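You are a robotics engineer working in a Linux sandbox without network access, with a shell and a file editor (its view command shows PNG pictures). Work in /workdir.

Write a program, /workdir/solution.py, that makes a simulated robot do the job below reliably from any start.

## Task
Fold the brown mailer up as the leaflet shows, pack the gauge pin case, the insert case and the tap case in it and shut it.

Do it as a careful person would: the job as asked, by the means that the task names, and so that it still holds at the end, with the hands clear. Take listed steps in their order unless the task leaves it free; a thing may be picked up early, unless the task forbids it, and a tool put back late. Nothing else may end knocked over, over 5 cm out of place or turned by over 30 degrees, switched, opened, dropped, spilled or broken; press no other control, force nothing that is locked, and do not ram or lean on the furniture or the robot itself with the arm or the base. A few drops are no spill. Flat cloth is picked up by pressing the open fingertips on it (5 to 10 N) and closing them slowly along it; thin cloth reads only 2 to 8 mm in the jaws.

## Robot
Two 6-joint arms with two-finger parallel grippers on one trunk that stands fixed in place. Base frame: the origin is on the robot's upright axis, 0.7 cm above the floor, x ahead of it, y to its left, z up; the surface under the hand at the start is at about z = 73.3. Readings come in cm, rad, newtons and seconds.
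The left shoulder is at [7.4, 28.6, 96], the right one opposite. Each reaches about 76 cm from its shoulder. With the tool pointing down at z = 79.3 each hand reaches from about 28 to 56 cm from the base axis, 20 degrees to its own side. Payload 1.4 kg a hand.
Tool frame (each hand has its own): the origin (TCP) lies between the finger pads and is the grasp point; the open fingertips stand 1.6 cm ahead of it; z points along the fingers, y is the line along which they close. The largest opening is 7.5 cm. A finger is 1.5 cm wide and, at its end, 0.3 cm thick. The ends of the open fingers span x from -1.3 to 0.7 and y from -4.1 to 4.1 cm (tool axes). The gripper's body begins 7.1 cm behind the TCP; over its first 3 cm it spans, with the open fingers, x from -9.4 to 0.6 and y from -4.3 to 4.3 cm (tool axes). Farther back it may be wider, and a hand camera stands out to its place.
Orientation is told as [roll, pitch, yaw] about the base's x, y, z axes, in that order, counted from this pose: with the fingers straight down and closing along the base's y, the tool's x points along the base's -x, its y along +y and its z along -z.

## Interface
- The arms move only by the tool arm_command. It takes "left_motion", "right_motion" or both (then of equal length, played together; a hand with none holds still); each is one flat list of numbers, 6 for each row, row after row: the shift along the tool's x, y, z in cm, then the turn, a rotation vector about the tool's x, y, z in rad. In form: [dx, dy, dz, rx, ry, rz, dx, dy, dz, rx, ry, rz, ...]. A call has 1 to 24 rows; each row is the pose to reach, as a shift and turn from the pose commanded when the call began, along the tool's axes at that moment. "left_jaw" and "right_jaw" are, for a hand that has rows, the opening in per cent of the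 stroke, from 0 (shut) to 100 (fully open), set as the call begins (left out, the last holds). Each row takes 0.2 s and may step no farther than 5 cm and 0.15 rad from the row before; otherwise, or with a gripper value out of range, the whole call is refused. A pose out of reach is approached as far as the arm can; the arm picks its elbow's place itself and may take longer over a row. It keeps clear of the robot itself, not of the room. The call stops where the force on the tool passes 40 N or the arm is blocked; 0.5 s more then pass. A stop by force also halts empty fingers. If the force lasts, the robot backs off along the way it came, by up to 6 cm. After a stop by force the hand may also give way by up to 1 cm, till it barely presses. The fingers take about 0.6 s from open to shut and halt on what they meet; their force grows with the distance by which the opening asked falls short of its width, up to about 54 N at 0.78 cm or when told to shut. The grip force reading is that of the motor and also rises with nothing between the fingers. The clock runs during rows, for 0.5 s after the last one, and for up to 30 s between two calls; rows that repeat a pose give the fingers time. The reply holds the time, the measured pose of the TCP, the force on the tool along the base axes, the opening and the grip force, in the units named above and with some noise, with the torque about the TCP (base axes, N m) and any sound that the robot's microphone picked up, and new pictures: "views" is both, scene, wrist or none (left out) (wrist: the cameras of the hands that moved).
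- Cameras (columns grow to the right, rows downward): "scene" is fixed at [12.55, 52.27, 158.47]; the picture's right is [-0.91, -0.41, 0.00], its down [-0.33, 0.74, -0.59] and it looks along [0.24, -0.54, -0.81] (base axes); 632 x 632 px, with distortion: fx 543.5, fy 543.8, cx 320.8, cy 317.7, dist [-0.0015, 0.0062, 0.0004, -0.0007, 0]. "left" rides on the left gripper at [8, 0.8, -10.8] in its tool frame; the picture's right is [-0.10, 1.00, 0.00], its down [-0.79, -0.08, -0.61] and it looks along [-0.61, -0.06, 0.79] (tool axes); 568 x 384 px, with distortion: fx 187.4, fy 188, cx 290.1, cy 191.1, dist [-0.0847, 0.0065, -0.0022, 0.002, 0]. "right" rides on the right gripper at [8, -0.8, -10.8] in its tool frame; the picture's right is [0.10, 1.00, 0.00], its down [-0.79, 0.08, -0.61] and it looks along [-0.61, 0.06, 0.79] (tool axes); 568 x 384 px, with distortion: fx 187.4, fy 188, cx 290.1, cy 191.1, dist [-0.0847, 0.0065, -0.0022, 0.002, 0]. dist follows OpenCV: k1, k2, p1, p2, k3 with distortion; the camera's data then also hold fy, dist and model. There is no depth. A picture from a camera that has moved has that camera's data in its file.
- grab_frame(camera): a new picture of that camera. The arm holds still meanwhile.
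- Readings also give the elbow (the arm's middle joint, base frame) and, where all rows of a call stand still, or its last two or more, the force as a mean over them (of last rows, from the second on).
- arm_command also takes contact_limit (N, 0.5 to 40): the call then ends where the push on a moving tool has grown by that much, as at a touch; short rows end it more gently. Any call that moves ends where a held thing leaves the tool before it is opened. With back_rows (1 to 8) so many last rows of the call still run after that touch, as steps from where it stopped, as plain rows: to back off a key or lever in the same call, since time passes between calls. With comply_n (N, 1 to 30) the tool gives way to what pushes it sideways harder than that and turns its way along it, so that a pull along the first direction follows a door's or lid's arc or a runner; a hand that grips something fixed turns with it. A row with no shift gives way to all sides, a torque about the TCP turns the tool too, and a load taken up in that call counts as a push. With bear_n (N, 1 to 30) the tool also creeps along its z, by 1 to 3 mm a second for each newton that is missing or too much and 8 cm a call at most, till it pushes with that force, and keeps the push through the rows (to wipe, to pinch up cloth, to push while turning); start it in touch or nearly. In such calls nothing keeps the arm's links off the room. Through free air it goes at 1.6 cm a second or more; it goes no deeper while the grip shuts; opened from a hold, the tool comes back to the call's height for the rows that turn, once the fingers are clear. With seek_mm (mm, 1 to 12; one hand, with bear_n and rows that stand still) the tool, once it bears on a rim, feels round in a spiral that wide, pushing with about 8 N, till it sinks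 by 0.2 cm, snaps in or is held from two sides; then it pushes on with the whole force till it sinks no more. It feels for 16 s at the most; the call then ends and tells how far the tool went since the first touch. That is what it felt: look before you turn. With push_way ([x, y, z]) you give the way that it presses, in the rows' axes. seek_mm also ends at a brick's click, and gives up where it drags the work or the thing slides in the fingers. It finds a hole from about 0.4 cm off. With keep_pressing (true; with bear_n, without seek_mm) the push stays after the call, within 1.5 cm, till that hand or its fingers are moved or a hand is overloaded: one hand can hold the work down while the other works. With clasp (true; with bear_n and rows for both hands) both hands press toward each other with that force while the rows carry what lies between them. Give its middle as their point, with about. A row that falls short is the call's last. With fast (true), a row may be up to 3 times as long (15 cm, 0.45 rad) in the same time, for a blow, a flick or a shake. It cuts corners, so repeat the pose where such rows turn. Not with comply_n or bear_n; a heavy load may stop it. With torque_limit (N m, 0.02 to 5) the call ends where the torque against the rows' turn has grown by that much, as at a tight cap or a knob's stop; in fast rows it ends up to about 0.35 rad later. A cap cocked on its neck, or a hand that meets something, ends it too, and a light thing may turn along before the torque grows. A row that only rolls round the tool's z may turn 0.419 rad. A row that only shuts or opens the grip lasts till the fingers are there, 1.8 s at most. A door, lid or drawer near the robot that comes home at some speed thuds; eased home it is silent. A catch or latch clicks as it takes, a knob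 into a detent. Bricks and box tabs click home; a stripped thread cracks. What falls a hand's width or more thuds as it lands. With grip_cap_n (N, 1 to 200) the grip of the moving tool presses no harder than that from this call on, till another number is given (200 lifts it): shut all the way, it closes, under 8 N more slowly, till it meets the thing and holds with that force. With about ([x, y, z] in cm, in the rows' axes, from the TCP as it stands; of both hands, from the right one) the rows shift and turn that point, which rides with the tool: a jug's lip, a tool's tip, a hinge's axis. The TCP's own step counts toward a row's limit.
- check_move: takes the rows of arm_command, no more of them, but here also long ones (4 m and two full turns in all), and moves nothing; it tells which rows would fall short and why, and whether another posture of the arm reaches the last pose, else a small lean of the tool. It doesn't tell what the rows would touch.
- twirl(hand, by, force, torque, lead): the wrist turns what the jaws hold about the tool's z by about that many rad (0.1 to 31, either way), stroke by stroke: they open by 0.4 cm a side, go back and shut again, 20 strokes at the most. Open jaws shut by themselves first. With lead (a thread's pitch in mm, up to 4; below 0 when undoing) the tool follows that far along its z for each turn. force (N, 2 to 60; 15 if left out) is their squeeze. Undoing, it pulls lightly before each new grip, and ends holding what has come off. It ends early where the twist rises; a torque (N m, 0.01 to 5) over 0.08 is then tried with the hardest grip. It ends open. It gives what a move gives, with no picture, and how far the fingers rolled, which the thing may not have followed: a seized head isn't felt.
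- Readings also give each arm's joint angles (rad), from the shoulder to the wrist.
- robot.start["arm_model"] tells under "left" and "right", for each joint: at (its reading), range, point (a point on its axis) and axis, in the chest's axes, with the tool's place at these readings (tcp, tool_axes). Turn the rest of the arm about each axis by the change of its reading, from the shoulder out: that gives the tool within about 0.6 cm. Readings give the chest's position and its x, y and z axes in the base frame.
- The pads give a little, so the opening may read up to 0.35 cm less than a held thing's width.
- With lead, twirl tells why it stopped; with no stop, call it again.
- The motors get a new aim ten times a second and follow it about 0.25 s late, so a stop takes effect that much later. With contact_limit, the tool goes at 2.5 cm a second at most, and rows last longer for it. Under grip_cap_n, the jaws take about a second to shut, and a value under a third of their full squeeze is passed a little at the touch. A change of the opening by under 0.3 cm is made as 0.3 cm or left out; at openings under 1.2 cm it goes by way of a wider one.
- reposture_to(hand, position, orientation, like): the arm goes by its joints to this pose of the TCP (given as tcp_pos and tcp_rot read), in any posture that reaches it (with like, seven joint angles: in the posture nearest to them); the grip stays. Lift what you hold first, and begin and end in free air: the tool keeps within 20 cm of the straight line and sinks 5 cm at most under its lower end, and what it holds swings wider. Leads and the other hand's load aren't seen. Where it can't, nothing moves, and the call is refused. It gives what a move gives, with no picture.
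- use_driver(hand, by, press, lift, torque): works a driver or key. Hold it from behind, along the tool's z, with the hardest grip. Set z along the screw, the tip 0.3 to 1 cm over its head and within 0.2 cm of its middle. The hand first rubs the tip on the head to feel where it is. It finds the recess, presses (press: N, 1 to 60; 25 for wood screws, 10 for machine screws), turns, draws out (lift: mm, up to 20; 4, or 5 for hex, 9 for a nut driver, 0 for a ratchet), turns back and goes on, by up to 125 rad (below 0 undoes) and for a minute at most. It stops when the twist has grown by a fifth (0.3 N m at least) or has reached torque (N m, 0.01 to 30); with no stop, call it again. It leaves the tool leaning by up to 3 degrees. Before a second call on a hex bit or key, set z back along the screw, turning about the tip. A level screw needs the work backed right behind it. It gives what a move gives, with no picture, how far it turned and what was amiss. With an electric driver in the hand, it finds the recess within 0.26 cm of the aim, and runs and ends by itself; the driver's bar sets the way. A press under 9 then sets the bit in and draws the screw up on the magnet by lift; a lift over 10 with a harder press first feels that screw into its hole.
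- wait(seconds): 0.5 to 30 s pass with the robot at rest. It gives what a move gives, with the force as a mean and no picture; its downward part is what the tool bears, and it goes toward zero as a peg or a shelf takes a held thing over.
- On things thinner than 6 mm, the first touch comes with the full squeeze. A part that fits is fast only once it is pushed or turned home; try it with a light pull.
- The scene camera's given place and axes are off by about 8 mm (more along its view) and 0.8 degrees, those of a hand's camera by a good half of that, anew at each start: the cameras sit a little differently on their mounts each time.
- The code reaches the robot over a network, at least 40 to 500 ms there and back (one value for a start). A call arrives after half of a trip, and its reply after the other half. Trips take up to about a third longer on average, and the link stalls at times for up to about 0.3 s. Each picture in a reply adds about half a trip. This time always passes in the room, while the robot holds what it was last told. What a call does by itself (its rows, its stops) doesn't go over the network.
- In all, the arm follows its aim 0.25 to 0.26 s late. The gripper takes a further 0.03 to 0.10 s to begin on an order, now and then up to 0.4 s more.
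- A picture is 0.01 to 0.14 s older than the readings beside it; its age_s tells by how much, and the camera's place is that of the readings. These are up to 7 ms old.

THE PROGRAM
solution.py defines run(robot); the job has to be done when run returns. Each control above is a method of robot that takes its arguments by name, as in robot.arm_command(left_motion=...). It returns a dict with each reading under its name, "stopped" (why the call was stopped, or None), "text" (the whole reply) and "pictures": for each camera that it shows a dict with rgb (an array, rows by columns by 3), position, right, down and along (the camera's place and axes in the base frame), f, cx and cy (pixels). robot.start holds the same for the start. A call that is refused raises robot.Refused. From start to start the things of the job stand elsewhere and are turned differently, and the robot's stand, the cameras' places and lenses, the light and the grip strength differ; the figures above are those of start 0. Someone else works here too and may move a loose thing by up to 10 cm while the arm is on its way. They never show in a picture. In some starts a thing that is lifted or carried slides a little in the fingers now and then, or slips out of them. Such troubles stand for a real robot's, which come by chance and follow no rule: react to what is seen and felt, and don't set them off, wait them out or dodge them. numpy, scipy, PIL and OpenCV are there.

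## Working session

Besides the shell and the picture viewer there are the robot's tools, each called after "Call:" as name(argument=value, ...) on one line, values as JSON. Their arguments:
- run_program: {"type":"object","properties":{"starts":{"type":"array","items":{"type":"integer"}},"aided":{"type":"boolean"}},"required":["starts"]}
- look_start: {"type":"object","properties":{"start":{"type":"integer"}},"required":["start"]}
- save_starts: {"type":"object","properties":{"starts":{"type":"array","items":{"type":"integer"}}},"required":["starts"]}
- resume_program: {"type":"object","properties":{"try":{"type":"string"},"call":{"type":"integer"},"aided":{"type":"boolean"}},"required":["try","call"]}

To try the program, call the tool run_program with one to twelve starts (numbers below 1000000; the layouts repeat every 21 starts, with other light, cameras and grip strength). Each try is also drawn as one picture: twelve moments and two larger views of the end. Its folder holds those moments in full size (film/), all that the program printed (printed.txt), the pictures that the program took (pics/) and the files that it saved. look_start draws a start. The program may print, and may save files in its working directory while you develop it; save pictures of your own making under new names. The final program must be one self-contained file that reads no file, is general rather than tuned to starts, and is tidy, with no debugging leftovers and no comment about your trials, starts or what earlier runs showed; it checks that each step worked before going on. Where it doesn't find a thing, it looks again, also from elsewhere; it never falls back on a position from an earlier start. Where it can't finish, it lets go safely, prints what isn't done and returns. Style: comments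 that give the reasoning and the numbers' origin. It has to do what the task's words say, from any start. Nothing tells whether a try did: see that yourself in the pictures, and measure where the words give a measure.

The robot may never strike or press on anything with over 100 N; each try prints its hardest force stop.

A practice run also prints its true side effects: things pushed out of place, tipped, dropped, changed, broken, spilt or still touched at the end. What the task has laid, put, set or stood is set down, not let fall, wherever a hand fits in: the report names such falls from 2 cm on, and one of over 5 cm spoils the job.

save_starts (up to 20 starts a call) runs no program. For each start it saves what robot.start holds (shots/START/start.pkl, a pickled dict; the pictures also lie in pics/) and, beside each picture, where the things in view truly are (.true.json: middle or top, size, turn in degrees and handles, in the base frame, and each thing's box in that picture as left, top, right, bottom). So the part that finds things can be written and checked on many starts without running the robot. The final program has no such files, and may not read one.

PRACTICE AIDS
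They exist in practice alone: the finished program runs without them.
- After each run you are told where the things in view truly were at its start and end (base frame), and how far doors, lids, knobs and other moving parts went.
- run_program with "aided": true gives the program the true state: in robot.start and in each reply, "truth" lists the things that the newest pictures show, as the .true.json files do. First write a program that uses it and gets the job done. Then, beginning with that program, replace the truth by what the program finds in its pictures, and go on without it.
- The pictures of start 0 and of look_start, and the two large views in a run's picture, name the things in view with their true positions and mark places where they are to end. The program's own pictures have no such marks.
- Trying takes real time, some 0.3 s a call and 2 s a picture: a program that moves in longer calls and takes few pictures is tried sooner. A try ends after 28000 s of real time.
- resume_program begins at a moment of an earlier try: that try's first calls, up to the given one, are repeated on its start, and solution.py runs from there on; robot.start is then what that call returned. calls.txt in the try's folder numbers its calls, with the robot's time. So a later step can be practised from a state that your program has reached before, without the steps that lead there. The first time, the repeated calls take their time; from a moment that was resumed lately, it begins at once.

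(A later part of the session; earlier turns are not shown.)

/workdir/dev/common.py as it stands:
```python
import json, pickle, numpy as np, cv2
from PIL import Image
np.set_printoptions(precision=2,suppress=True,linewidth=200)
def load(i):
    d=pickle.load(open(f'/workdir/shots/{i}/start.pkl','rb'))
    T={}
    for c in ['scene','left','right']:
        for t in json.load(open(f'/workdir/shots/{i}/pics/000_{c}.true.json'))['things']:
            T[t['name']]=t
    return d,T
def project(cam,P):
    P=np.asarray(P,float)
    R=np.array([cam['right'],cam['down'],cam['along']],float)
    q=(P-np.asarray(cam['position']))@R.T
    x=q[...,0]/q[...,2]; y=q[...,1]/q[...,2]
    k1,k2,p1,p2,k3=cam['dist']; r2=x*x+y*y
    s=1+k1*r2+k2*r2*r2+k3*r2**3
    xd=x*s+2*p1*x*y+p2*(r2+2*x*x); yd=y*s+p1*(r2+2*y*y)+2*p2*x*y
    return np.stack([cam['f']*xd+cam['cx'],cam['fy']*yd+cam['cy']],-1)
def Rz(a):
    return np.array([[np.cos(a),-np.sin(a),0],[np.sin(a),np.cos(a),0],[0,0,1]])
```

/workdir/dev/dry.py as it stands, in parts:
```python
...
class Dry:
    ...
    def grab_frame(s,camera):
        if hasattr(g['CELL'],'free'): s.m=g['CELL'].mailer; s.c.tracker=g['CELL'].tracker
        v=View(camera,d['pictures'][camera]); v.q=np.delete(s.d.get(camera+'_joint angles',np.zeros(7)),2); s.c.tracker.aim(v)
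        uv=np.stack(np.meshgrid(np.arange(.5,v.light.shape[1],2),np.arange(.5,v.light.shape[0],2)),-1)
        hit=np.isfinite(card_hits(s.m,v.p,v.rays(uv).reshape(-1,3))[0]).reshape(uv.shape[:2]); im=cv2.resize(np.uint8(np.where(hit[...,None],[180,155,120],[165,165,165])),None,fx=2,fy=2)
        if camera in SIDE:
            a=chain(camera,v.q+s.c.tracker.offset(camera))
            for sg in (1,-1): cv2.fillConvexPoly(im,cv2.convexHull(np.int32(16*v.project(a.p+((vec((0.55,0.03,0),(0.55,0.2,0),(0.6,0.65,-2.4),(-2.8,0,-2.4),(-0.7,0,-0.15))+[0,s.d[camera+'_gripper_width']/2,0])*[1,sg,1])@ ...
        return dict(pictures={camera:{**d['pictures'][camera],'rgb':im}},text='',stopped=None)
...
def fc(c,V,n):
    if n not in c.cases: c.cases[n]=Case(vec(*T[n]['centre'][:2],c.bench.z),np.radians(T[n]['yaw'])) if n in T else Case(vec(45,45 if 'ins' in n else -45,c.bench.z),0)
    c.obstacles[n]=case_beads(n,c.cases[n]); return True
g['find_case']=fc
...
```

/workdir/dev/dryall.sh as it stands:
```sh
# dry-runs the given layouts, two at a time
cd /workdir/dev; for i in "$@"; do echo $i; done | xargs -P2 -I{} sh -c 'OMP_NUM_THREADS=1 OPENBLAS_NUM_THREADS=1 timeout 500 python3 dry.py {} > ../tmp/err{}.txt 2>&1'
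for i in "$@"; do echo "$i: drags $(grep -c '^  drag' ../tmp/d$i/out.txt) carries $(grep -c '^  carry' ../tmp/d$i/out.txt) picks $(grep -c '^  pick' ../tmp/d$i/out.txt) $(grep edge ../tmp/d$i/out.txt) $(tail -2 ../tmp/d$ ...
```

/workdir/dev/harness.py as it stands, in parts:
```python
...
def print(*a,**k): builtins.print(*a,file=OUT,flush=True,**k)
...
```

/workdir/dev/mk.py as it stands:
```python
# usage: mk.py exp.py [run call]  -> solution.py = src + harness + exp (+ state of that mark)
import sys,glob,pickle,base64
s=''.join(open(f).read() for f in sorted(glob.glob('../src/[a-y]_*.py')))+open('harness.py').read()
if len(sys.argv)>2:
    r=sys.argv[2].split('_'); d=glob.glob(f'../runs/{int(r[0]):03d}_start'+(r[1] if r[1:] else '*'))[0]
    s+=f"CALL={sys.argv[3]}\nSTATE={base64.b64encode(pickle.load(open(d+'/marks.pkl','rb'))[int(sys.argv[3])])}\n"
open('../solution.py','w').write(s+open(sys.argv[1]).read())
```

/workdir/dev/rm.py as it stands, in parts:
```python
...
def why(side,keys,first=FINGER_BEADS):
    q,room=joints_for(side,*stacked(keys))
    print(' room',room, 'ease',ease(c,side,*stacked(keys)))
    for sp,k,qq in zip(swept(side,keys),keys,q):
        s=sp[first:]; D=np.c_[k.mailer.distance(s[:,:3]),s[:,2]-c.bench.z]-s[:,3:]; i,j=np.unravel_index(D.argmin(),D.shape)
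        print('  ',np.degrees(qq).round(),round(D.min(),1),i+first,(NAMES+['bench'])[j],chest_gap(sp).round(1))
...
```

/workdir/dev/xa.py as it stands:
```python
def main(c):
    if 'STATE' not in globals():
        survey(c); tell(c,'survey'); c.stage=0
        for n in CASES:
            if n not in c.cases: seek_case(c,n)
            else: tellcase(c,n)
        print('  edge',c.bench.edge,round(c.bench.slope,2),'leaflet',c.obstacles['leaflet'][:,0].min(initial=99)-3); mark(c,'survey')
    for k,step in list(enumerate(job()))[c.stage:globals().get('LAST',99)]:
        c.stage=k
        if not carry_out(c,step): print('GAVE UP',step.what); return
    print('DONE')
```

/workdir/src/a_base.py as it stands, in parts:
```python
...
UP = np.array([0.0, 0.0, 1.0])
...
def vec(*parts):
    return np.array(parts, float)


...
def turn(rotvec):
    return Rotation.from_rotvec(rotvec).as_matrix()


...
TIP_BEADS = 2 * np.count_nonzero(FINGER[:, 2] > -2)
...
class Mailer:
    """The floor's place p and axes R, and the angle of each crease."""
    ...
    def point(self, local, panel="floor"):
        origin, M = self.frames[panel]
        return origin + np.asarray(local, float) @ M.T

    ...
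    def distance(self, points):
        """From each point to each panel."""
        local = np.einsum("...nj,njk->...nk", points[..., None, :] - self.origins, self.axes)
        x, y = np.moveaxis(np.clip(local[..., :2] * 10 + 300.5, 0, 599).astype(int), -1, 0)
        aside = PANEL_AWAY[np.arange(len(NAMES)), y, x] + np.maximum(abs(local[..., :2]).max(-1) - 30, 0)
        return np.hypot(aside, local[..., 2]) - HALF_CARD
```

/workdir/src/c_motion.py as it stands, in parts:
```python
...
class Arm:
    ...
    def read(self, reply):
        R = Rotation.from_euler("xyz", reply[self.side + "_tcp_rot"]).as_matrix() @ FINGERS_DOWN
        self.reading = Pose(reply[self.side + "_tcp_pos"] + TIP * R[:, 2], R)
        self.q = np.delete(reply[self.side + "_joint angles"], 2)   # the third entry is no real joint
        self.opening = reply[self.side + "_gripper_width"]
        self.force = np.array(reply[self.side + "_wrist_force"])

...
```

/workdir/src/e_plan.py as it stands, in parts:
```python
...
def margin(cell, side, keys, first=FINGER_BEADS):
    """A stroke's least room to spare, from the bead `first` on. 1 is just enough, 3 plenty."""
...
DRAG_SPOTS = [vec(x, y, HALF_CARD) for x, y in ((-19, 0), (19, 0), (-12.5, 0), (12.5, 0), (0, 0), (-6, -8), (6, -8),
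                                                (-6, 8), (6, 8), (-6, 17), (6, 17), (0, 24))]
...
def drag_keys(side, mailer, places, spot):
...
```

```bash
cd /workdir/dev; cat > t.py <<'E'
exec(open('rm.py').read())
m=Mailer(vec(42,0,74.15),turn(np.radians(-90)*UP))
places=np.array([[42+k*.5,0,np.radians(-90)] for k in range(6)])
keys=drag_keys('left',m,places,DRAG_SPOTS[0])
print(margin(c,'left',keys,TIP_BEADS)); why('left',keys,TIP_BEADS)
print([round(m.distance(m.point(s)).min(),2) for s in DRAG_SPOTS])
E
python3 t.py; cat ../tmp/d3/out.txt | head; cat ../src/d_survey.py
```

```text
3
 room [0.81 0.87 0.87 0.87 0.88 0.89 0.89 0.9  0.91 0.91 0.91 0.82] ease 8.138362167621713
   [17. 42. 94. 41. 90. -0.] 4.2 10 left inner wall 12.8
   [17. 44. 95. 38. 90. -0.] 2.2 10 left inner wall 12.4
   [17. 44. 95. 38. 90. -0.] 2.2 10 left inner wall 12.4
   [17. 44. 95. 38. 90. -0.] 2.2 10 left inner wall 12.4
   [17. 45. 95. 38. 90. -0.] 2.2 10 left inner wall 12.4
   [17. 45. 94. 37. 90.  0.] 2.2 10 left inner wall 12.4
   [16. 45. 94. 37. 90. -0.] 2.2 10 left inner wall 12.3
   [16. 45. 93. 36. 90.  0.] 2.2 10 left inner wall 12.3
   [16. 46. 92. 36. 90. -0.] 2.2 10 left inner wall 12.3
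   [16. 46. 92. 36. 90. -0.] 2.2 10 left inner wall 12.3
   [16. 46. 92. 36. 90. -0.] 2.2 10 left inner wall 12.3
   [16. 42. 91. 41. 90. -0.] 5.2 10 left inner wall 12.8
[np.float64(0.0), np.float64(0.0), np.float64(0.0), np.float64(0.0), np.float64(0.0), np.float64(0.0), np.float64(0.0), np.float64(0.0), np.float64(0.0), np.float64(0.0), np.float64(0.0), np.float64(0.0)]
  >> 21 survey [-0.2  0.  74.4] 0 | None None 
  cs 21 gauge 0.00 [ 44.8 -24.6] 54 | None 0 None
  cs 21 inser 0.00 [55.7 45.8] 141 | None 0 None
  cs 21 tap c 0.00 [ 61.  -29.6] 25 | None 0 None
  edge 31.0 0.06 leaflet 74.0
== MARK 21 survey t 33.50000000000001 cpu 3
fold the front wall: the blank cannot be dragged from where it lies
TROUBLE 15 ['carry_out', 'raise_front_wall', 'arrange', 'drag', 'plan_drag']
  >> 26 recovered 0.91 [-0.2  0.  74.4] 0 | None None 
fold the front wall: the blank cannot be dragged from where it lies


# ------------------------------------------------------------------ finding things

PLAN = np.stack(np.meshgrid(np.arange(0, 96.0), np.arange(-70, 71.0), indexing="ij"), -1)


def from_above(tracker, views, paint, height=0.0):
    """A plan of the bench at 1 cm a cell: the mean over the views of paint(view), where they see it."""
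    points = np.dstack([PLAN, np.full(PLAN.shape[:2], tracker.bench.z + height)])
    total, count = 0.0, 0.5
    for view in views:
        tracker.aim(view)
        uv = view.project(points)
        seen = sample(view.clear, uv / GRID) * (unit(points - view.p) @ view.R[:, 2] > 0.4)
        total, count = total + seen * sample(np.float32(paint(view)), uv), count + seen
    return np.float32(total / count)


def find_blank(tracker, views):
    """x, y and yaw of the flat blank: its outline is tried at every place and turn."""
    plan = from_above(tracker, views, lambda view: 2 * view.card * (view.light > 4.4) - 1)
    found = []
    for yaw in np.radians(np.arange(0, 360, 3)):
        shape = np.zeros((71, 71), np.float32)
        for panel in PANELS.values():
            cv2.fillPoly(shape, [np.int32(np.round((panel.outline @ turn(yaw * UP).T)[:, 1::-1] + 35))], 1)
        match = cv2.filter2D(plan, -1, 2 * shape - cv2.dilate(shape, np.ones((7, 7))), borderType=cv2.BORDER_CONSTANT)
        found.append((match.max(), *PLAN.reshape(-1, 2)[match.argmax()], yaw))
    return max(found)[1:]


def find_bench_edge(tracker, views):
    """The near edge is the line along which all views get darker toward the robot.
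    Lines on the floor show at a different place in each view."""
    y = np.arange(-40, 41.0)
    edge, slope = (grid.reshape(-1, 1) for grid in np.meshgrid(np.arange(12, 46, 0.5), np.arange(-0.3, 0.3, 0.015)))
    line = np.stack(np.broadcast_arrays(edge + slope * y, y, tracker.bench.z), -1)
    step = 0.0
    for view in views:
        tracker.aim(view)
        behind, before = view.project(line + [1, 0, 0]), view.project(line - [1, 0, 0])
        seen = sample(view.clear, before / GRID) * (sample(view.vote, behind / GRID) < -0.9)
        seen *= (sample(view.light, behind) > 4.6) & (unit(line - view.p) @ view.R[:, 2] > 0.4)
        step += (seen * np.clip(sample(view.light, behind) - sample(view.light, before) - 0.08, -0.2, 0.2)).sum(1)
    tracker.bench.edge, tracker.bench.slope = edge[step.argmax(), 0], slope[step.argmax(), 0]


def mailer_masks(mailer, view, level):
    """Where a view shows the mailer, with a margin of a few pixels; and where it hides what lies at a level."""
    rays = view.rays(view.pixels)
    depth = card_hits(mailer, view.p, rays.reshape(-1, 3))[0].reshape(view.clear.shape)
    return [cv2.dilate(np.float32(depth < far), np.ones((3, 3))) for far in (np.inf, norm(view.on_level(rays, level) - view.p))]


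def find_leaflet(cell, view):
    """The bench is smooth, so the leaflet is the largest patch of lines behind the blank."""
    lines = abs(cv2.GaussianBlur(view.light, (0, 0), 0.8) - cv2.GaussianBlur(view.light, (0, 0), 3)) > 0.025
    plan = from_above(cell.tracker, [view], lambda _: cv2.blur(np.float32(lines), (5, 5))) > 0.25
    spots = np.dstack([PLAN, np.full(PLAN.shape[:2], cell.bench.z)])
    plan &= cell.bench.holds(PLAN) & (cell.bench.inward(PLAN) > 30) & (cell.mailer.distance(spots).min(-1) > 2)
    count, labels = cv2.connectedComponents(np.uint8(plan))
    sizes = np.bincount(labels[plan], minlength=count)
    sheet = np.zeros(plan.shape, np.uint8)
    if sizes.max() > 110:   # more than a case covers
        cv2.fillConvexPoly(sheet, cv2.convexHull(np.argwhere(labels == sizes.argmax())[:, ::-1]), 1)
    sheet = np.maximum.accumulate(sheet, 0)
    cell.free = cell.bench.holds(PLAN + [2, 0]) & (cv2.dilate(sheet, np.ones((3, 3))) == 0)
    rim = spots[(sheet > cv2.erode(sheet, np.ones((3, 3)))) & (PLAN.sum(-1) % 3 == 0) & (PLAN[..., 0] < 85)]
    cell.obstacles["leaflet"] = beads(rim + [3, 0, 0], rim + [8, 0, 24], 6, 3.0).reshape(-1, 4)


# Each case's size, and how much a pixel has its colour (about 1): green, orange and purple.
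Kind = namedtuple("Kind", "size tint")
CASES = {"gauge pin case": Kind(vec(7.4, 4.4, 1.7), lambda view: -view.red / 0.32),
         "insert case": Kind(vec(9.8, 4.0, 1.6), lambda view: view.red / 0.3),
         "tap case": Kind(vec(10.4, 2.6, 1.6), lambda view: -view.yellow / 0.4)}
Case = namedtuple("Case", "p yaw")   # p is the middle of its underside


def case_beads(name, case):
    length, width, height = CASES[name].size
    local = np.vstack([beads((0.9 - length / 2, y, height / 2), (length / 2 - 0.9, y, height / 2), 6, 1.0)
                       for y in (0.9 - width / 2, width / 2 - 0.9)])
    return np.c_[case.p + local[:, :3] @ turn(case.yaw * UP).T, local[:, 3]]


def in_box(mailer, point):
    return (abs((point - mailer.p) @ mailer.R)[:2] < (HALF_WIDTH, HALF_DEPTH)).all()


def note_case(cell, name, case):
    """Remembers where a case lies; if that is in the mailer, also in the floor's axes."""
    mailer = cell.mailer
    cell.cases[name], cell.obstacles[name] = case, case_beads(name, case)
    cell.inside.pop(name, None)
    if in_box(mailer, case.p):
        cell.inside[name] = Case((case.p - mailer.p) @ mailer.R, case.yaw - mailer.place[2])


def find_case(cell, views, name):
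    """Fits a case's outline to where its colour shows most. False if it isn't seen well."""
    (length, width, height), tint = CASES[name]
    paints, open_to = {}, {}
    for view in views:
        cell.tracker.aim(view)
        card, hidden = mailer_masks(cell.mailer, view, cell.bench.z + height)
        # Card is a little red too, so over the mailer only what is redder than that counts.
        paint = tint(view) - (name == "insert case") * cv2.resize(card, view.light.shape[::-1])
        paints[view], open_to[view] = np.float32(np.clip(paint, 0, 1) * (view.light > 3.2)), view.clear * (1 - hidden)
    plan = from_above(cell.tracker, views, lambda view: cv2.blur(paints[view] ** 2, (5, 5)), height / 2)
    near = PLAN.reshape(-1, 2)[cv2.GaussianBlur(plan * cell.free, (0, 0), 2.5).argmax()]
    level = cell.bench.z + 2 * HALF_CARD * in_box(cell.mailer, vec(*near, cell.bench.z))
    ticks = [(vec(t * length, s * width / 2, 0), vec(0, s, 0)) for t in np.linspace(-0.42, 0.42, 9) for s in (-1, 1)]
    ticks += [(vec(s * length / 2, t * width, 0), vec(s, 0, 0)) for t in np.linspace(-0.3, 0.3, 5) for s in (-1, 1)]
    rng = np.random.default_rng(0)
    tries = vec(*near, 0) + rng.uniform(-1, 1, (2500, 3)) * [4, 4, np.pi / 2]
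    for gap in (1.0, 0.6, 0.4, 0.25):
        point, outward = (np.array(part) @ turn(tries[:, 2:] * UP).transpose(0, 2, 1) for part in zip(*ticks))
        point += tries[:, None] * [1, 1, 0] + level * UP
        score, weight = 0.0, 8.0
        for view in views:
            # The outline runs along the foot of the sides that face the camera, else along their top.
            facing = dot(outward, view.p - point)[..., None] > 0
            edge = point + height * UP * ~facing
            inner, outer = view.project(edge + 0.2 * (facing * UP - outward)), view.project(edge + gap * outward)
            seen = sample(view.clear, inner / GRID) * sample(open_to[view], outer / GRID)
            score += (seen * (sample(paints[view], inner) - sample(paints[view], outer))).sum(-1)
            weight += seen.sum(-1)
        order = np.argsort(-score)[:12]
        best, match = tries[order], (score / weight)[order[0]]
        tries = np.r_[best, np.repeat(best, 30, 0) + rng.normal(0, gap / 3, (360, 3)) * [1, 1, 0.2]]
    cell.match = match
    if match > 0.2:
        note_case(cell, name, Case(vec(*best[0, :2], level), best[0, 2]))
    return match > 0.2


def survey(cell):
    """Finds the flat blank, and uses it as a chart to measure the errors of arms and cameras."""
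    tracker = cell.tracker
    for side in sorted(SIDE, key=lambda side: -SIDE[side] * cell.pose(side).p[1]):
        cell.travel(side, Pose(*chain(side, PARKED)[:2]), STROKE)
    rounds = [cell.views()]
    tracker.grey = {view.name: view.grey for view in rounds[0]}
    for z, x, tip in (((0, -0.3, -1), (0, 1, 0), (38, 12, 12)), ((0.7, -0.4, -1), (0, 1, 0), (34, 12, 14)),
                      ((0.3, -0.8, -1), (-1, 0, 0), (40, 11, 12)), ((0.3, -0.2, -1), (-1, 0.6, 0), (44, 12, 9))):
        for side, s in SIDE.items():
            flip = vec(1, s, 1)
            cell.travel(side, Pose(tip * flip + cell.bench.z * UP, axes(z * flip, x * flip)))
        rounds.append(cell.views(*SIDE))
    for k, side in enumerate(SIDE):
        mounts = [tracker.find_fingertips(views[k], cell.arms[side].opening) for views in rounds]
        mounts = [mount for mount in mounts if mount is not None]
        if mounts:
            tracker.reset(tracker.AT[side + "_mount"][:3], np.median(mounts, 0), 0.06)
    every = sum(rounds, [])
    tracker.reset(tracker.AT["place"], find_blank(tracker, every), [2, 2, 0.1])
    for views in rounds:
        for view in views[:2]:
            tracker.moved_to(view.name, view.q)
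        tracker.fit(views, WIDE)
    find_bench_edge(tracker, every)
    find_leaflet(cell, rounds[0][2])
    for name in CASES:
        find_case(cell, every, name)


WIDE = (2.5, 1.5, 1.0, 0.6, 0.4, 0.25, 0.25)


def anywhere(crease, low, high):
    return [{crease: angle} for angle in np.arange(low, high + 1, 3.0)]


def look(cell, *doubts, shift=0.4):
    """Brings the mailer's state up to date. It may have slid by `shift`, and each doubt lists the
    settings that some creases may have. Where it isn't there, it is sought farther afield."""
    tracker, views = cell.tracker, cell.views()
    steady = ~swinging(name for folds in doubts for name in folds[0])
    before, results = (tracker.x, tracker.P), []
    for reach, swing in ((shift, 0.1 * shift), (13, 0.8)):
        tracker.x, tracker.P = before[0].copy(), before[1].copy()
        if reach >= 1:
            tracker.search_place(views, reach, swing, steady)
        tracker.reset(tracker.AT["place"], tracker.part("place"), min(reach, 2) * vec(1, 1, 0.08))
        for folds in doubts:
            tracker.choose(views, folds)
        results.append((tracker.fit(views, WIDE[1 + (reach < 1):]), tracker.x, tracker.P))
        if results[-1][0] > 0.6:
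            break
    cell.match, tracker.x, tracker.P = max(results, key=lambda result: result[0])
    tracker.refresh()
    for name, case in list(cell.inside.items()):
        note_case(cell, name, Case(cell.mailer.point(case.p), case.yaw + cell.mailer.place[2]))
    return views
```

```bash
cd /workdir/dev; sed -i "s/hasattr(g\['CELL'\],'free')/hasattr(g['CELL'],'stage')/" dry.py; python3 mk.py xa.py; time sh dryall.sh 0 1 2 3 4 5
```

```text
0: drags 1 carries 3 picks 83   edge 22.5 0.0 leaflet 69.0 GAVE UP pack the gauge pin case == MARK 1611 end t 1569.9999999999927 cpu 131 
      4 fold the right front ear: the mailer cannot be brought within reach	TROUBLE 9 ['carry_out', 'fold_ear', 'arrange']
1: drags 1 carries 1 picks 9   edge 23.5 -0.12 leaflet 69.0 GAVE UP pack the gauge pin case == MARK 624 end t 748.5000000000002 cpu 50 
2: drags 0 carries 2 picks 128   edge 20.5 -0.03 leaflet 72.0 GAVE UP fold the left front ear == MARK 2098 end t 2026.8999999999803 cpu 163 
      8 fold the left front ear: the mailer cannot be brought within reach	TROUBLE 9 ['carry_out', 'fold_ear', 'arrange']
3: drags 1 carries 1 picks 10   edge 30.5 0.05 leaflet 74.0 GAVE UP pack the gauge pin case == MARK 659 end t 808.4999999999992 cpu 48 
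4: drags 3 carries 0 picks 128   edge 17.0 0.06 leaflet 59.0 GAVE UP fold the back wall == MARK 2054 end t 1961.3999999999915 cpu 378 
      8 fold the back wall: the mailer cannot be brought within reach	TROUBLE 9 ['carry_out', 'raise_back_wall', 'arrange']
5: drags 0 carries 1 picks 10   edge 31.5 0.15 leaflet 81.0 GAVE UP pack the gauge pin case == MARK 634 end t 787.7999999999997 cpu 41 
real	9m26.591s
user	13m22.679s
sys	0m9.266s
```

```bash
cd /workdir; cat src/g_sides.py src/h_cases.py src/i_lid.py
```

```text
# ------------------------------------------------------------------ the ears and side walls

def holds(side):
    """Where the other hand may hold the front wall, well away from the working one."""
    s = SIDE[side]
    return [Grasp("front wall", 5.0 * s, slant, camera * s) for slant, camera in ((60, 1), (45, 1), (110, -1))]


def sided_ways(make, side, **choices):
    return ways(partial(make, side=side), [side], **choices)


def hem_keys(mailer, flap, hand, top):
    """Folds a flap far over with little load on the rest of the mailer. With the jaws open, one
    finger sweeps it past the upright and moves in over it; the jaws then shut on flap and parent,
    till the flap stands at `top` degrees. hand(angle) gives the point of the crease that the
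    finger circles and, in the floor's axes, the hand's axes."""
    parent, outward = PANELS[flap][:2]
    opening, inward, start = 5.3, 2.7, mailer.angles[flap]
    gap = inward * np.tan(np.radians(180 - top)) + 2 * HALF_CARD

    def key(out, over, angle, jaws=opening, back=0.0):
        """out and over place the leading finger's pad, at the corner that is 0.35 ahead of its tip."""
        at, R = hand(angle)
        R = mailer.R @ R
        leading = R[:, 1] * np.sign(R[:, 1] @ mailer.frames[parent][1][:, 2])
        tip = mailer.point(at + (out + 0.35) * outward + over * UP, parent) - jaws / 2 * leading - back * R[:, 2]
        return Key(Pose(tip, R), jaws, mailer.bent({flap: max(angle, start)}))

    behind = min(5 * sind(start), 0) - 1.4
    keys = [key(4.2, behind, 0, back=3), key(4.2, behind, 0)]
    keys += [key(reach * cosd(angle), reach * sind(angle) - 0.4, angle) for angle, reach in ((30, 4), (60, 3.7), (90, 3.3))]
    keys += [key(-inward, 2.9, 130), key(-inward, gap - HALF_CARD, top, gap), key(-inward, 2.9, 130)]
    return keys + [key(1.5, 2.9, 90), key(3, 2.9, 90, back=4)]


def hem(cell, way):
    side = way.side
    keys = approach(cell, way)
    follow(cell, side, keys[1:-4])
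    cell.settle(side, within=0.25); hand(cell,side,'over')
    follow(cell, side, keys[-4:-3], 1, jaws={side: keys[-4].opening}, grip_cap_n=15)
    cell.wait(DWELL); hand(cell,side,'squeezed'); snap(cell,'squeezed',side)
    follow(cell, side, keys[-3:], 6, jaws={side: keys[-1].opening})
    expect_rest(cell, keys[-4].mailer)


def with_hold(keys, mailer, held):
    return hold_keys(mailer, held) + [key._replace(hold=grasp_pose(squared(key.mailer), held)) for key in keys]


def ear_keys(mailer, side, wall, camera, roll, held):
    """The sweep goes by the ear's lower corner. Pushed higher up, the ear would tip its wall over
    and jam on the side wall."""
    s, up = SIDE[side], PANELS[wall + " wall"].outward

    def hand(angle):
        height, slant = (np.interp(angle, (0, 50, 110), values) for values in ((1.1, 1.3, 2.8), (50, 49, 40)))
        return (vec(-9.5 * s, 0, 0) + (HALF_DEPTH + height) * up,
                axes((s * cosd(slant), 0, -sind(slant)), (0, -roll, camera)))

    return with_hold(hem_keys(squared(mailer), f"{side} {wall} ear", hand, 148), mailer, held)


def ear_ways(side, wall):
    return sided_ways(partial(ear_keys, wall=wall), side, camera=(1, -1), roll=(0, 0.15), held=holds(side))


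def side_fold(side, outer, top, inner):
    return {side + " outer wall": outer, side + " wall top": top, side + " inner wall": inner}


LOCKED = (89.6, 78.5, 101)   # the tabs bottom out before the wall's top is level


def side_states(side):
    """A side wall is either locked or has sprung back."""
    sprung = [side_fold(side, outer, 0.6 * roll, roll) for outer in range(0, 61, 6) for roll in (0, 20, 45, 65)]
    return sprung + [side_fold(side, *LOCKED)]


def side_keys(mailer, side, lean, held):
    """The holder rolls the mailer so that a finger gets under the inner wall. That finger lifts the
    outer wall against the ears, rolls the inner wall over them and pushes it down. The tabs then
    ride on the floor; the jaws clamp both walls and roll inward, which shears the inner one home."""
    s = SIDE[side]

    def key(shape, tip, steep, opening=0.0, press=0.0, torque=0.0, finger=1):
        """The tip is that of the leading finger (1) or of the trailing one (-1)."""
        fingers = cosd(lean) * vec(s * cosd(steep), 0, -sind(steep)) + vec(0, sind(lean), 0)
        middle = tip - finger * opening / 2 * vec(s * sind(steep), 0, cosd(steep))
        return Key(mailer.pose(middle, fingers, (0, -1, 0), -press * UP, (0, s * torque, 0)), opening, shape)

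    def pushing(fold, wall, along, *hand, **more):
        shape = mailer.bent(fold)
        return key(shape, (shape.point((-along * s, -1, -0.4), side + wall) - mailer.p) @ mailer.R, *hand, **more)

    if mailer.angles[side + " inner wall"] < 25:
        flat = mailer.angles[side + " outer wall"] < 12
        rolled = mailer.tilted((0, 9 * s * flat, 0), (HALF_WIDTH * s, 0, 0))
        keys = [key(rolled, vec(-24.5 * s, -1, 1.8), 38), key(rolled, vec(-19 * s, -1, 1.3), 38)]
        keys += [pushing(side_fold(side, outer, outer / 6, outer / 6), " inner wall", 19.3, max(38, 0.9 * outer))
                 for outer in (18, 36, 54, 72, 90)]
        keys += [pushing(side_fold(side, 90, roll, roll), " inner wall", 19.3, 90, 4.5, press)
                 for roll, press in ((32, 1), (45, 4), (57, 4))]
    else:
        # A wall that has sprung open again is pushed up by the trailing finger.
        start = mailer.angles[side + " outer wall"]
        keys = [pushing({side + " outer wall": outer}, " outer wall", 14.3, 45, 5.5, finger=-1)
                for outer in np.linspace(max(start - 20, 15), 90, 4)]
        keys[0] = keys[0]._replace(mailer=mailer)
        keys += [pushing(side_fold(side, 90, 60, 65), " outer wall", 13.8, 70, 5.5, 2, finger=-1)]
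    done = mailer.bent(side_fold(side, *LOCKED))
    keys += [key(done, vec(-10.05 * s, -1, z), 90, opening, press, finger=-1)
             for z, opening, press in ((3.2, 4.5, 3), (2.8, 3.0, 2), (3.3, 1.6, 0))]
    # Three layers are 0.9 thick; asked for 0.75, the jaws press with some 30 N.
    keys += [key(done, vec(-9.85 * s, -1, 3.3), steep, 0.75, press, torque, finger=-1)
             for steep, press, torque in ((90, 0, 0), (103, 9, 110))]
    keys += [key(done, vec(-10.95 * s, -1, z), 90, 3.0, finger=-1) for z in (3.3, 8.5)]
    return with_hold(keys, mailer, held)


def side_ways(side):
    return sided_ways(side_keys, side, lean=(25, 35), held=holds(side))


def later_strokes():
    return [options for side in SIDE for options in (ear_ways(side, "front"), ear_ways(side, "back"), side_ways(side))]


def let_go(cell, side):
    withdraw(cell, side, 4, 2.6)


def fold_ear(cell, side, wall):
    way = arrange(cell, ear_ways(side, wall), *later_strokes()); print('  ear',side,way.make.keywords)
    hem(cell, take_hold(cell, way))
    let_go(cell, OTHER[side])
    cell.tracker.assume({name: min(cell.mailer.angles[name], 87) for name in ("front wall", "back wall")}, 4)
    look(cell, anywhere(f"{side} {wall} ear", -20, 120), shift=1.5); tell(cell,f'{cell.match:.2f}')


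def work_jaws(cell, side, keys, speed=3.0):
    """Follows keys with their openings. The robot stops when card slips in the jaws; here it is meant to."""
    for opening, run in itertools.groupby(keys, lambda key: round(key.opening, 2)):
        path = [key.pose for key in run]
        for attempt in range(4):
            if cell.move({side: path + path[-1:] * 2}, speed, {side: opening}, grip_cap_n=200):
                break
            if "left the tool" not in cell.reply["text"]:
                raise Trouble(f"the {side} hand was stopped")
            path = path[np.argmin([apart(pose, cell.pose(side))[0] for pose in path]):]
        hand(cell,side); snap(cell,f'grip {cell.reply[side+"_grasp_force"]}',side)


def fold_side(cell, side):
    way = arrange(cell, side_ways(side)); print('  side',side,way.make.keywords)
    holder, clicks = OTHER[side], cell.clicks
    keys = approach(cell, take_hold(cell, way))
    level = cell.arms[holder].goal
    cell.move({holder: [riding(level, "floor", cell.mailer, keys[0].mailer)]})
    cell.settle(holder, within=0.2)
    follow(cell, side, keys[1:2])
    cell.move({side: [keys[2].pose], holder: [level]}, 4)
    cell.tracker.assume(side_fold(side, *LOCKED), 1)
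    work_jaws(cell, side, keys[3:-5])
    loose, clamped, rolled = keys[-5:-2]
    for effort in (1.0, 1.3, 1.6):
        harder = rolled._replace(pose=between(clamped.pose, rolled.pose, effort))
        work_jaws(cell, side, [loose, *[clamped] * 5, *[harder] * 4])
        # The jaws open as the load comes off: rolling back in their grip would draw the tabs out.
        work_jaws(cell, side, [keys[-2]._replace(opening=2.4)], 8)
        if cell.clicks > clicks:
            break
    work_jaws(cell, side, keys[-1:])
    let_go(cell, holder)
    cell.tracker.assume({"front wall": 89.5, "back wall": 88.5}, 1)
    look(cell, *[side_states(side)] * (cell.clicks == clicks), shift=1.5); tell(cell,f'{cell.match:.2f}')


# ------------------------------------------------------------------ the cases

CASE_GRIP = 20.0
CARRY_HEIGHT = 3.2   # just over the other cases, so that a slip is no long fall

# The gauge case lies across the right end, the other two side by side. Each is lowered at `entry`
# and slid to `middle`. The hand's top leans (degrees along x and y) away from the wall or the lid.
Slot = namedtuple("Slot", "middle entry lean yaws slants")
SLOTS = {"gauge pin case": Slot((5.3, 0.4), (4.3, 0.4), (-12, 0), (-90,), (33, 40)),
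         "insert case": Slot((-2.2, 2.1), (-3.0, 1.3), (0, -13), (0, 180), (25, 38, 10)),
         "tap case": Slot((-2.2, -1.9), (-3.0, -1.8), (0, 4), (0, 180), (25, 38, 10))}


def case_key(mailer, name, case, slant, tilt=0.0, lift=0.0, room=0.0):
    """The jaws across a case, `room` wider than it, with the camera toward the case's +x."""
    width = CASES[name].size[1]
    R = turn(case.yaw * UP) @ turn([np.radians(tilt), 0, 0]) @ axes((-sind(slant), 0, -cosd(slant)), (1, 0, 0))
    high = lift + 0.3 + 0.55 * sind(slant) + width / 2 * sind(abs(tilt))
    return Key(Pose(case.p + high * UP, R), width + room, mailer)


def case_margin(cell, side, name, keys):
    """As margin, but the fingers too must keep off the card and the other cases."""
    others = np.vstack([spheres for other, spheres in cell.obstacles.items() if other != name])
    return min(margin(cell, side, keys, 4), *(1.2 + gap_between(spheres, others) for spheres in swept(side, keys)))


def pick_keys(cell, name, slant, flip, tilt, room):
    case = Case(cell.cases[name].p, cell.cases[name].yaw + flip)
    return [case_key(cell.mailer, name, case, slant, tilt, lift, room) for lift in (7, 3.5, 0)]


def pick_ways(cell, name, slants):
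    """The ways to pick a case up, the best first. Where it lies close to something, the jaws open less, and lean."""
    for tilts, rooms in (((0,), (2.6,)), ((0, 13, -13), (1.2, 0.7))):
        options = ways(partial(pick_keys, cell, name), slant=slants, flip=(0, np.pi), tilt=tilts, room=rooms)
        rated = [(case_margin(cell, way.side, name, way.make()), way) for way in options]
        if max(room for room, _ in rated) >= 1:
            return [way for room, way in sorted(rated, key=lambda pair: -min(pair[0], 2)) if room >= 1]
    return []


def pick_up(cell, name, way):
    side, arm, keys = way.side, cell.arms[way.side], way.make()
    print('  pick',name,side,way.make.keywords)
    stand_by(cell, OTHER[side], keys)
    cell.travel(side, keys[0].pose, keys[0].opening)
    before = cell.cases[name]
    if not find_case(cell, cell.views(side), name):
        raise Trouble(f"the {name} is gone")
    seen = cell.cases[name]
    cell.cases[name] = Case(seen.p, before.yaw + wrap(2 * (seen.yaw - before.yaw)) / 2); tellcase(cell,name)
    keys = way.make()
    if norm(seen.p - before.p) > 3 or case_margin(cell, side, name, keys) < 0.5:
        raise Trouble(f"the {name} is not where it was")
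    follow(cell, side, keys[:2], 6)
    cell.settle(side)
    follow(cell, side, keys[2:])
    width = cell.grip(side, 0, grip_cap_n=CASE_GRIP); hand(cell,side,f'gripped {cell.reply[side+"_grasp_force"]}')
    if not 1.1 < width < CASES[name].size[1] + 0.3:
        cell.move({side: [keys[2].pose] * 3 + [keys[0].pose]}, jaws={side: keys[0].opening})
        raise Trouble(f"the {side} hand has missed the {name}")
    spheres = cell.obstacles.pop(name)
    cell.inside.pop(name, None)
    arm.load = np.c_[(spheres[:, :3] - keys[2].pose.p) @ keys[2].pose.R, spheres[:, 3]]
    arm.case = (name, way.make.keywords["slant"])
    seat = seat_in_jaws(cell, side, name)
    follow(cell, side, keys[:1] if in_box(cell.mailer, seen.p) else keys[1:2])
    return seat


def seat_in_jaws(cell, side, name):
    """The middle of the pixels in which the hand's camera sees the case."""
    view, arm = cell.views(side)[0], cell.arms[side]
    p, R = cell.pose(side)[:2]
    centres = view.project(p + arm.load[:, :3] @ R.T)
    pixels = np.argwhere((CASES[name].tint(view) > 0.5 + (name == "insert case")) & (view.light > 3.2))[:, ::-1]
    pixels = pixels[norm(pixels[:, None] - centres).min(1) < 30]
    return np.r_[pixels, centres].mean(0)


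def lay_down(cell, side, name, keys):
    """Follows the keys, opens the jaws where the keys do, and leaves by the rest."""
    held = [key for key in keys if key.opening == keys[0].opening]
    follow(cell, side, held, 3); hand(cell,side,'down')
    cell.grip(side, keys[-1].opening)
    cell.arms[side].load, cell.arms[side].case = np.zeros((0, 4)), None
    follow(cell, side, keys[len(held):])
    if not find_case(cell, [view for view in look(cell, shift=1) if view.name == side], name):
        raise Trouble(f"the {name} is not where it was laid")
    tellcase(cell,name)


def put_aside(cell, side):
    """Lays a held case on the bench, beyond where the mailer is worked on."""
    p, (name, slant) = cell.pose(side).p, cell.arms[side].case
    spots = [vec(x, SIDE[side] * y, cell.bench.z) for x in range(28, 58, 3) for y in (37, 41, 45, 49)]
    clear = cv2.erode(np.uint8(cell.free), np.ones((15, 15)))
    others = np.vstack(list(cell.obstacles.values()))
    for spot in sorted(spots, key=lambda spot: norm(spot - p)):
        case = Case(spot, np.arctan2(SIDE[side] * SHOULDER[1] - spot[1], SHOULDER[0] - spot[0]))
        keys = [case_key(cell.mailer, name, case, slant, 0, lift, room) for lift, room in ((CARRY_HEIGHT, 0), (0, 0), (7, 2))]
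        spheres = case_beads(name, case)
        if (clear[tuple(np.int32(spot[:2] - PLAN[0, 0]))] and min(gap_between(spheres, others), card_gap(spheres, cell.mailer)) > 4
                and case_margin(cell, side, name, keys) > 1.5):
            cell.travel(side, keys[0].pose)
            lay_down(cell, side, name, keys)
            return
    raise Trouble(f"there is no room for the {name}")


def make_room(cell, hands, shapes):
    """Puts a case aside if it lies in the way of hands or of the mailer. True if one did."""
    shapes = list(shapes)
    for name in CASES:
        spheres = cell.obstacles.get(name)
        if spheres is not None and not in_box(cell.mailer, cell.cases[name].p):
            if min([gap_between(spheres, hand) - 1.2 for hand in hands] + [card_gap(spheres, shape) - 2 for shape in shapes]) < 0:
                for way in pick_ways(cell, name, (20, 35, 0, 42))[:1]:
                    pick_up(cell, name, way)
                    put_aside(cell, way.side)
                    return True
    return False


def fetch_keys(cell, name, side, veer, lean, camera):
    """A fingertip on top of a case that is too far to grip draws it nearer."""
    top = cell.cases[name].p + CASES[name].size[2] * UP
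    out = unit((top - SHOULDER * [1, SIDE[side], 1]) * [1, 1, 0])
    R = axes(sind(lean) * out - cosd(lean) * UP, camera * np.cross(out, UP))
    way = -turn(-SIDE[side] * np.radians(veer) * UP) @ out
    pull = DRAG_PRESS * (BENCH_FRICTION * way - UP)
    steps = ((0, 6, 0 * UP), (0, 0, 0 * UP), (0, 0, -DRAG_PRESS * UP), (0, 0, pull), (11, 0, pull), (11, 0, 0 * UP), (11, 6, 0 * UP))
    return [Key(Pose(top + far * way + high * UP, R, push), 0, cell.mailer) for far, high, push in steps]


def fetch(cell, name):
    options = [way for side in SIDE for way in
               sided_ways(partial(fetch_keys, cell, name), side, veer=(20, 50, -10), lean=(30, 45, 60), camera=(1, -1))]
    way = max(options, key=lambda way: min(case_margin(cell, way.side, name, way.make()), 2)); print('  fetch',name,way.make.keywords)
    if case_margin(cell, way.side, name, way.make()) < 0.5:
        raise Trouble(f"the {name} is out of reach")
    stand_by(cell, OTHER[way.side], way.make())
    before = way.make()[0].pose
    cell.travel(way.side, before, 0)
    if find_case(cell, cell.views(way.side), name) and apart(way.make()[0].pose, before)[0] < 3:
        follow(cell, way.side, way.make(), 5)
        find_case(cell, cell.views(way.side), name); tellcase(cell,name)


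def pack_keys(mailer, name, side, yaw, slant):
    """From beside the mailer over its side wall and down into the slot."""
    slot = SLOTS[name]
    tilt = np.dot(slot.lean, (sind(yaw), -cosd(yaw)))

    def key(spot, lift, room=0.0):
        case = Case(mailer.point((*spot, HALF_CARD)), mailer.place[2] + np.radians(yaw))
        return case_key(mailer, name, case, slant, tilt, lift, room)

    gate, over = (-18.5 * SIDE[side], -1.5), HEIGHT + 1
    return [key(gate, CARRY_HEIGHT), key(gate, over), key((slot.entry[0], -1.5), over), key(slot.entry, over),
            key(slot.entry, 3), key(slot.entry, 0.5), key(slot.middle, 0.3), key(slot.middle, 0),
            key(slot.middle, 1.6, 0.7), key(slot.entry, 4, 0.7), key(slot.entry, over, 0.7)]


def is_packed(cell, name):
    """The case lies clear of where the wings and the tuck flap go, and of the other slots."""
    slot, case = SLOTS[name], cell.inside.get(name)
    return (case is not None and (abs(case.p[:2] - slot.middle) < (0.9, 1.0)).all()
            and abs(np.sin(case.yaw - np.radians(slot.yaws[0]))) < 0.15)


def pack(cell, name):
    picks = pick_ways(cell, name, SLOTS[name].slants)
    if not picks:
        for way in pick_ways(cell, name, (20, 0))[:1]:
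            pick_up(cell, name, way)
            return put_aside(cell, way.side)
        return fetch(cell, name)
    pick_for = {way: pick for pick in picks for way in sided_ways(
        partial(pack_keys, name=name, slant=pick.make.keywords["slant"]), pick.side, yaw=SLOTS[name].yaws)}
    way = arrange(cell, list(pick_for)); print('  pack',way.make.keywords)
    side = way.side
    if case_margin(cell, side, name, pick_for[way].make()) < 1:
        return
    seat = pick_up(cell, name, pick_for[way])
    stand_by(cell, OTHER[side], way.make(cell.mailer))
    keys = approach(cell, way)
    follow(cell, side, keys[1:4], 7)
    cell.settle(side)
    slid = norm(seat_in_jaws(cell, side, name) - seat); print('  slid',slid)
    if slid > 5:   # pixels, of 0.8 mm each
        follow(cell, side, keys[2::-1], 7)
        return put_aside(cell, side)
    lay_down(cell, side, name, keys[4:])


# ------------------------------------------------------------------ the lid

TUCK = "tuck flap"
# The flap is either free or held by the front wall.
LID_STATES = [{"lid": lid, TUCK: tuck} for lid in range(-5, 91, 5) for tuck in (55, 179 - lid) if tuck < 112]


def wring(cell, side, keys):
    """Pinches card at the second key, folds it, and lets it come back by the last four."""
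    follow(cell, side, keys[1:2])
    pinch(cell, side)
    follow(cell, side, keys[2:-4], 6)
    cell.wait(DWELL); hand(cell,side,'top'); snap(cell,'top',side,OTHER[side],'scene')
    follow(cell, side, keys[-4:-1], 7)
    withdraw(cell, side, 4.5, keys[-1].opening)
    expect_rest(cell, keys[-5].mailer)


def wing_keys(mailer, side, lean, top=160):
    """Pinches a wing from above and turns it against the lid. The hand presses the mailer onto the
    bench the harder the farther it turns, so that the mailer does not turn along."""
    name, s = side + " lid wing", SIDE[side]
    fingers = vec(s * sind(lean), -cosd(lean), 0)

    def key(angle, opening, back=0.0, press=0.0):
        shape = mailer.bent({name: angle, TUCK: mailer.angles[TUCK] - np.interp(angle, (115, top), (0, 35))})
        pose = shape.pose(vec(-12.3 * s, 17.5, 0) - back * fingers, fingers, (-s, 0, 0), panel=name)
        lever = mailer.point((-np.interp(angle, (0, 90, top), (10, 6.5, 4)) * s, HALF_DEPTH, 0)) - pose.p
        return Key(Pose(pose.p, pose.R, -press * UP, np.cross(lever, -press * UP)), opening, shape)

    start = mailer.angles[name]
    keys = [key(start, 3.0, 4), key(start, 3.0)]
    keys += [key(angle, 0.3, press=np.interp(angle, (40, 90, 130), (3, 6, 12))) for angle in np.linspace(start, top, 9)[1:]]
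    return keys + [key(130, 0.3), key(100, 0.3), key(94, 2.2), key(94, 2.2, 4)]


def wing_ways(side):
    return sided_ways(wing_keys, side, lean=(42,))


def fold_wing(cell, side):
    way = arrange(cell, wing_ways(side)); print('  wing',way.side,way.make.keywords)
    stand_by(cell, OTHER[side], way.make(cell.mailer))
    wring(cell, side, approach(cell, way))
    cell.tracker.assume({"lid": cell.mailer.angles["lid"], TUCK: -5}, 6)
    look(cell, anywhere(side + " lid wing", -20, 120), shift=2); tell(cell,f'{cell.match:.2f}')


def tuck_keys(mailer, side, slant, sway, held):
    """Pinches the flap from the side and turns it forward, while the lid sways back. It is to rest
    well short of square: only then does it press on the front wall and keep the lid shut."""
    s, lid, tuck = SIDE[side], mailer.angles["lid"], mailer.angles[TUCK]
    fingers = vec(s * cosd(slant), -sind(slant), 0)

    def key(lid, tuck, opening, back=0.0):
        shape = mailer.bent({"lid": lid, TUCK: tuck})
        tip = vec(-4.5 * s, PANELS[TUCK].crease + 2.6, 0) - back * fingers
        return Key(shape.pose(tip, fingers, (0, -1, 0), panel=TUCK), opening, shape)

    keys = [key(lid, tuck, 3.0, 5), key(lid, tuck, 3.0)]
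    keys += [key(*angles, 0.3) for angles in np.linspace((lid, tuck), (-sway, 115), 6)[1:]]
    return with_hold(keys + [key(-20, 80, 0.3), key(10, 56, 0.3), key(-6, 64, 2.6), key(-6, 64, 2.6, 5)], mailer, held)


def tuck_ways():
    return [way for side in SIDE for way in sided_ways(tuck_keys, side, sway=(38, 48), slant=(48, 56), held=holds(side))]


def fold_tuck(cell):
    way = arrange(cell, tuck_ways(), lid_ways()); print('  tuck',way.make.keywords)
    wring(cell, way.side, approach(cell, take_hold(cell, way)))
    let_go(cell, OTHER[way.side])
    cell.tracker.assume({"lid": -6}, 6)
    look(cell, anywhere(TUCK, 0, 100), shift=1.5); tell(cell,f'{cell.match:.2f}')


def lid_keys(mailer, camera, lean, tucked=113):
    """One fingertip on the flap draws the lid forward. The other lands on the lid, and the jaws bend the
    flap till its edge passes inside the front wall (104 degrees at least). That finger then shuts the lid."""
    crease, start = PANELS[TUCK].crease, (mailer.angles["lid"], mailer.angles[TUCK])

    def key(shape, tip, finger, tilt, opening, press=0.0, inward=0.0):
        """The tip is that of the front finger (-1) or of the back one (1); they point `tilt` to the back."""
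        lid = shape.angles["lid"]
        push = inward * vec(0, sind(lid), -cosd(lid)) - press * vec(0, cosd(lid), sind(lid))
        fingers = cosd(lean) * vec(0, sind(tilt), -cosd(tilt)) - vec(camera * sind(lean), 0, 0)
        middle = tip - finger * opening / 2 * vec(0, cosd(tilt), sind(tilt)) - 0.5 * abs(sind(lean)) * fingers
        return Key(mailer.pose(middle, fingers, (camera, 0, 0), push), opening, shape)

    def touches(lid, tuck):
        shape = mailer.bent({"lid": lid, TUCK: tuck})
        points = [shape.point((0, crease + along, -HALF_CARD), panel) for along, panel in ((3.5, TUCK), (-3.5, "lid"))]
        return shape, *((points - mailer.p) @ mailer.R)

    def astride(lid, tuck, press=0.0, inward=0.0, lift=0.0):
        shape, front, back = touches(lid, tuck)
        return key(shape, front + lift * UP, -1, max(lid + tuck / 2 - 90, -5), norm(back - front), press, inward)

    def on_lid(lid, tilt, opening, press=0.0):
        shape, _, back = touches(lid, 180 - lid)
        return key(shape, back, 1, tilt, opening, press)

    keys = [astride(*start, lift=3)] + [astride(*values) for values in np.linspace((*start, 0, 0), (30, 90, 2, 2), 4)]
    keys += [astride(32, 102, 2, 3)] + [astride(33, tucked, 2, 3)] * 4 + [astride(55, tucked, 2, 1), astride(75, tucked, 3)]
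    keys += [on_lid(79, 25, 4.2, 4), on_lid(83, 10, 4.9, 4), on_lid(86, 0, 5.8, 5), on_lid(90, 0, 5.8, 9)]
    return keys + [keys[-1]._replace(pose=shifted(keys[-1].pose, 4 * UP))]


def lid_ways():
    return ways(lid_keys, lean=(0, 20, -20), camera=(1, -1))


def shut_lid(cell):
    way = arrange(cell, lid_ways()); print('  lid',way.side,way.make.keywords)
    side = way.side
    stand_by(cell, OTHER[side], way.make(cell.mailer))
    keys = approach(cell, way)
    work_jaws(cell, side, keys[1:-7]); snap(cell,'squeezed',OTHER[side],'scene')
    work_jaws(cell, side, keys[-7:-1])
    cell.wait(DWELL)
    follow(cell, side, keys[-1:])
    cell.tracker.assume({"lid": 90, TUCK: 90}, 3); snap(cell,'up')
    stand_by(cell, side)
    look(cell, LID_STATES, shift=1.5); tell(cell,f'{cell.match:.2f}')
```

```bash
cd /workdir/dev; sed -i "s/    c.obstacles\[n\]=case_beads(n,c.cases\[n\]); return True/    note_case(c,n,c.cases[n]); return True/" dry.py; for i in 0 2 4; do echo == $i; grep -v '^    ' ../tmp/d$i/out.txt | grep -B6 -A10 -m1 '^  pick' | cut -c1-170; done
```

```text
== 0
  >> 191 0.93 [44.1 -8.  73.8] -90 | None None FW=88/nan? BW=87/nan? RFE=-14/nan? RBE=-6/nan? LFE=86/nan? LBE=-5/nan?
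== MARK 191 fold the left front ear t 225.89999999999992 cpu 24
  ear left {'wall': 'back', 'side': 'left', 'camera': 1, 'roll': 0.15, 'held': Grasp(panel='front wall', along=5.0, slant=60, camera=1)}
  >> 217 squeezed [44.2 -8.  73.8] -90 | None None FW=92/nan? BW=87/nan? RFE=-14/nan? RBE=-6/nan? LFE=85/nan? LBE=-5/nan?
  >> 224 0.93 [44.3 -8.  73.8] -90 | None None FW=88/nan? BW=87/nan? RFE=-14/nan? RBE=-6/nan? LFE=86/nan? LBE=87/nan?
== MARK 224 fold the left back ear t 257.79999999999995 cpu 27
  pick gauge pin case right {'slant': 0, 'flip': 3.141592653589793, 'tilt': 0, 'room': 2.6}
  cs 230 gauge 0.93 [ 28.9 -28.2] 29 | None 0 None
  cs 242 gauge 0.94 [ 31. -37.] 164 | None 0 None
  pick gauge pin case right {'slant': 0, 'flip': 0, 'tilt': 0, 'room': 2.6}
  cs 244 gauge 0.94 [ 31. -37.] 164 | None 0 None
  cs 256 gauge 0.93 [ 31. -37.] 164 | None 0 None
  pick gauge pin case right {'slant': 0, 'flip': 0, 'tilt': 0, 'room': 2.6}
  cs 258 gauge 0.93 [ 31. -37.] 164 | None 0 None
  cs 270 gauge 0.92 [ 31. -37.] 164 | None 0 None
  pick gauge pin case right {'slant': 0, 'flip': 0, 'tilt': 0, 'room': 2.6}
  cs 272 gauge 0.92 [ 31. -37.] 164 | None 0 None
== 2
  >> 38 0.96 [34.   5.8 74.5] 147 | None None FW=34/nan?
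== MARK 38 fold the front wall t 49.0 cpu 4
  fold left {'slant': 75, 'along': -5, 'camera': 1}
  >> 54 top [34.   5.8 74.5] 147 | None None FW=34/nan?
  >> 61 0.95 [34.   5.8 74.5] 147 | None None FW=92/nan? RFE=-16/nan? LFE=-14/nan?
== MARK 61 fold the front wall t 78.19999999999999 cpu 5
  pick gauge pin case right {'slant': 20, 'flip': 0, 'tilt': 0, 'room': 2.6}
  cs 65 gauge 0.95 [ 56.6 -18.3] 173 | None 0 None
  cs 77 gauge 0.95 [ 55. -37.] 172 | None 0 None
  carry left {'slant': 75, 'along': -4, 'camera': 1} [ 44.     8.   220.02] goal [  44.      8.   -140.01]
  >> 93 carried 0.92 [44.1  8.  74.5] -140 | None None FW=92/nan? RFE=-17/nan? LFE=-15/nan?
  back right {'side': 'right', 'yielding': 45, 'tilt': 25, 'held': Grasp(panel='front wall', along=-3.0, slant=80, camera=1)}
  >> 112 hanging 48 [43.8  8.2 81.8] -140 | None None FW=48/nan? RFE=-17/nan? LFE=-15/nan?
  >> 115 tipped 0.90 [43.7  8.2 81.9] -140 | None None FW=47/nan? RFE=-17/nan? LFE=-15/nan?
  >> 120 near 0.88 [43.7  8.1 81.9] -140 | None None FW=46/nan? RFE=-17/nan? LFE=-15/nan?
  >> 130 alone [43.1  9.1 78.4] -140 | None None FW=90/nan? RFE=-17/nan? LFE=-15/nan?
  >> 135 top [43.1  9.1 78.4] -140 | None None FW=90/nan? RFE=-17/nan? LFE=-15/nan?
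== 4
  drag [ 35.94  -2.04 160.08] [ 36.     0.   160.01] goal [  36.      0.   -200.01]
  >> 81 dragged 0.96 [36.  -0.  74.6] 160 | None None FW=38/nan?
  fold left {'slant': 60, 'along': -5, 'camera': 1}
  >> 97 top [35.9 -0.1 74.7] 160 | None None FW=38/nan?
  >> 104 0.94 [35.9 -0.1 74.7] 160 | None None FW=90/nan? RFE=-15/nan? LFE=-14/nan?
== MARK 104 fold the front wall t 144.09999999999997 cpu 13
  pick insert case left {'slant': 20, 'flip': 0, 'tilt': 0, 'room': 2.6}
  cs 108 inser 0.94 [49.3 24.4] 44 | None 0 None
  cs 121 inser 0.94 [49. 37.] 9 | None 0 None
  pick insert case left {'slant': 20, 'flip': 0, 'tilt': 0, 'room': 2.6}
  cs 123 inser 0.94 [49. 37.] 9 | None 0 None
  cs 136 inser 0.94 [49. 37.] 9 | None 0 None
  pick insert case left {'slant': 20, 'flip': 0, 'tilt': 0, 'room': 2.6}
  cs 138 inser 0.94 [49. 37.] 9 | None 0 None
  cs 151 inser 0.93 [49. 37.] 9 | None 0 None
  pick insert case left {'slant': 20, 'flip': 0, 'tilt': 0, 'room': 2.6}
  cs 153 inser 0.93 [49. 37.] 9 | None 0 None
```

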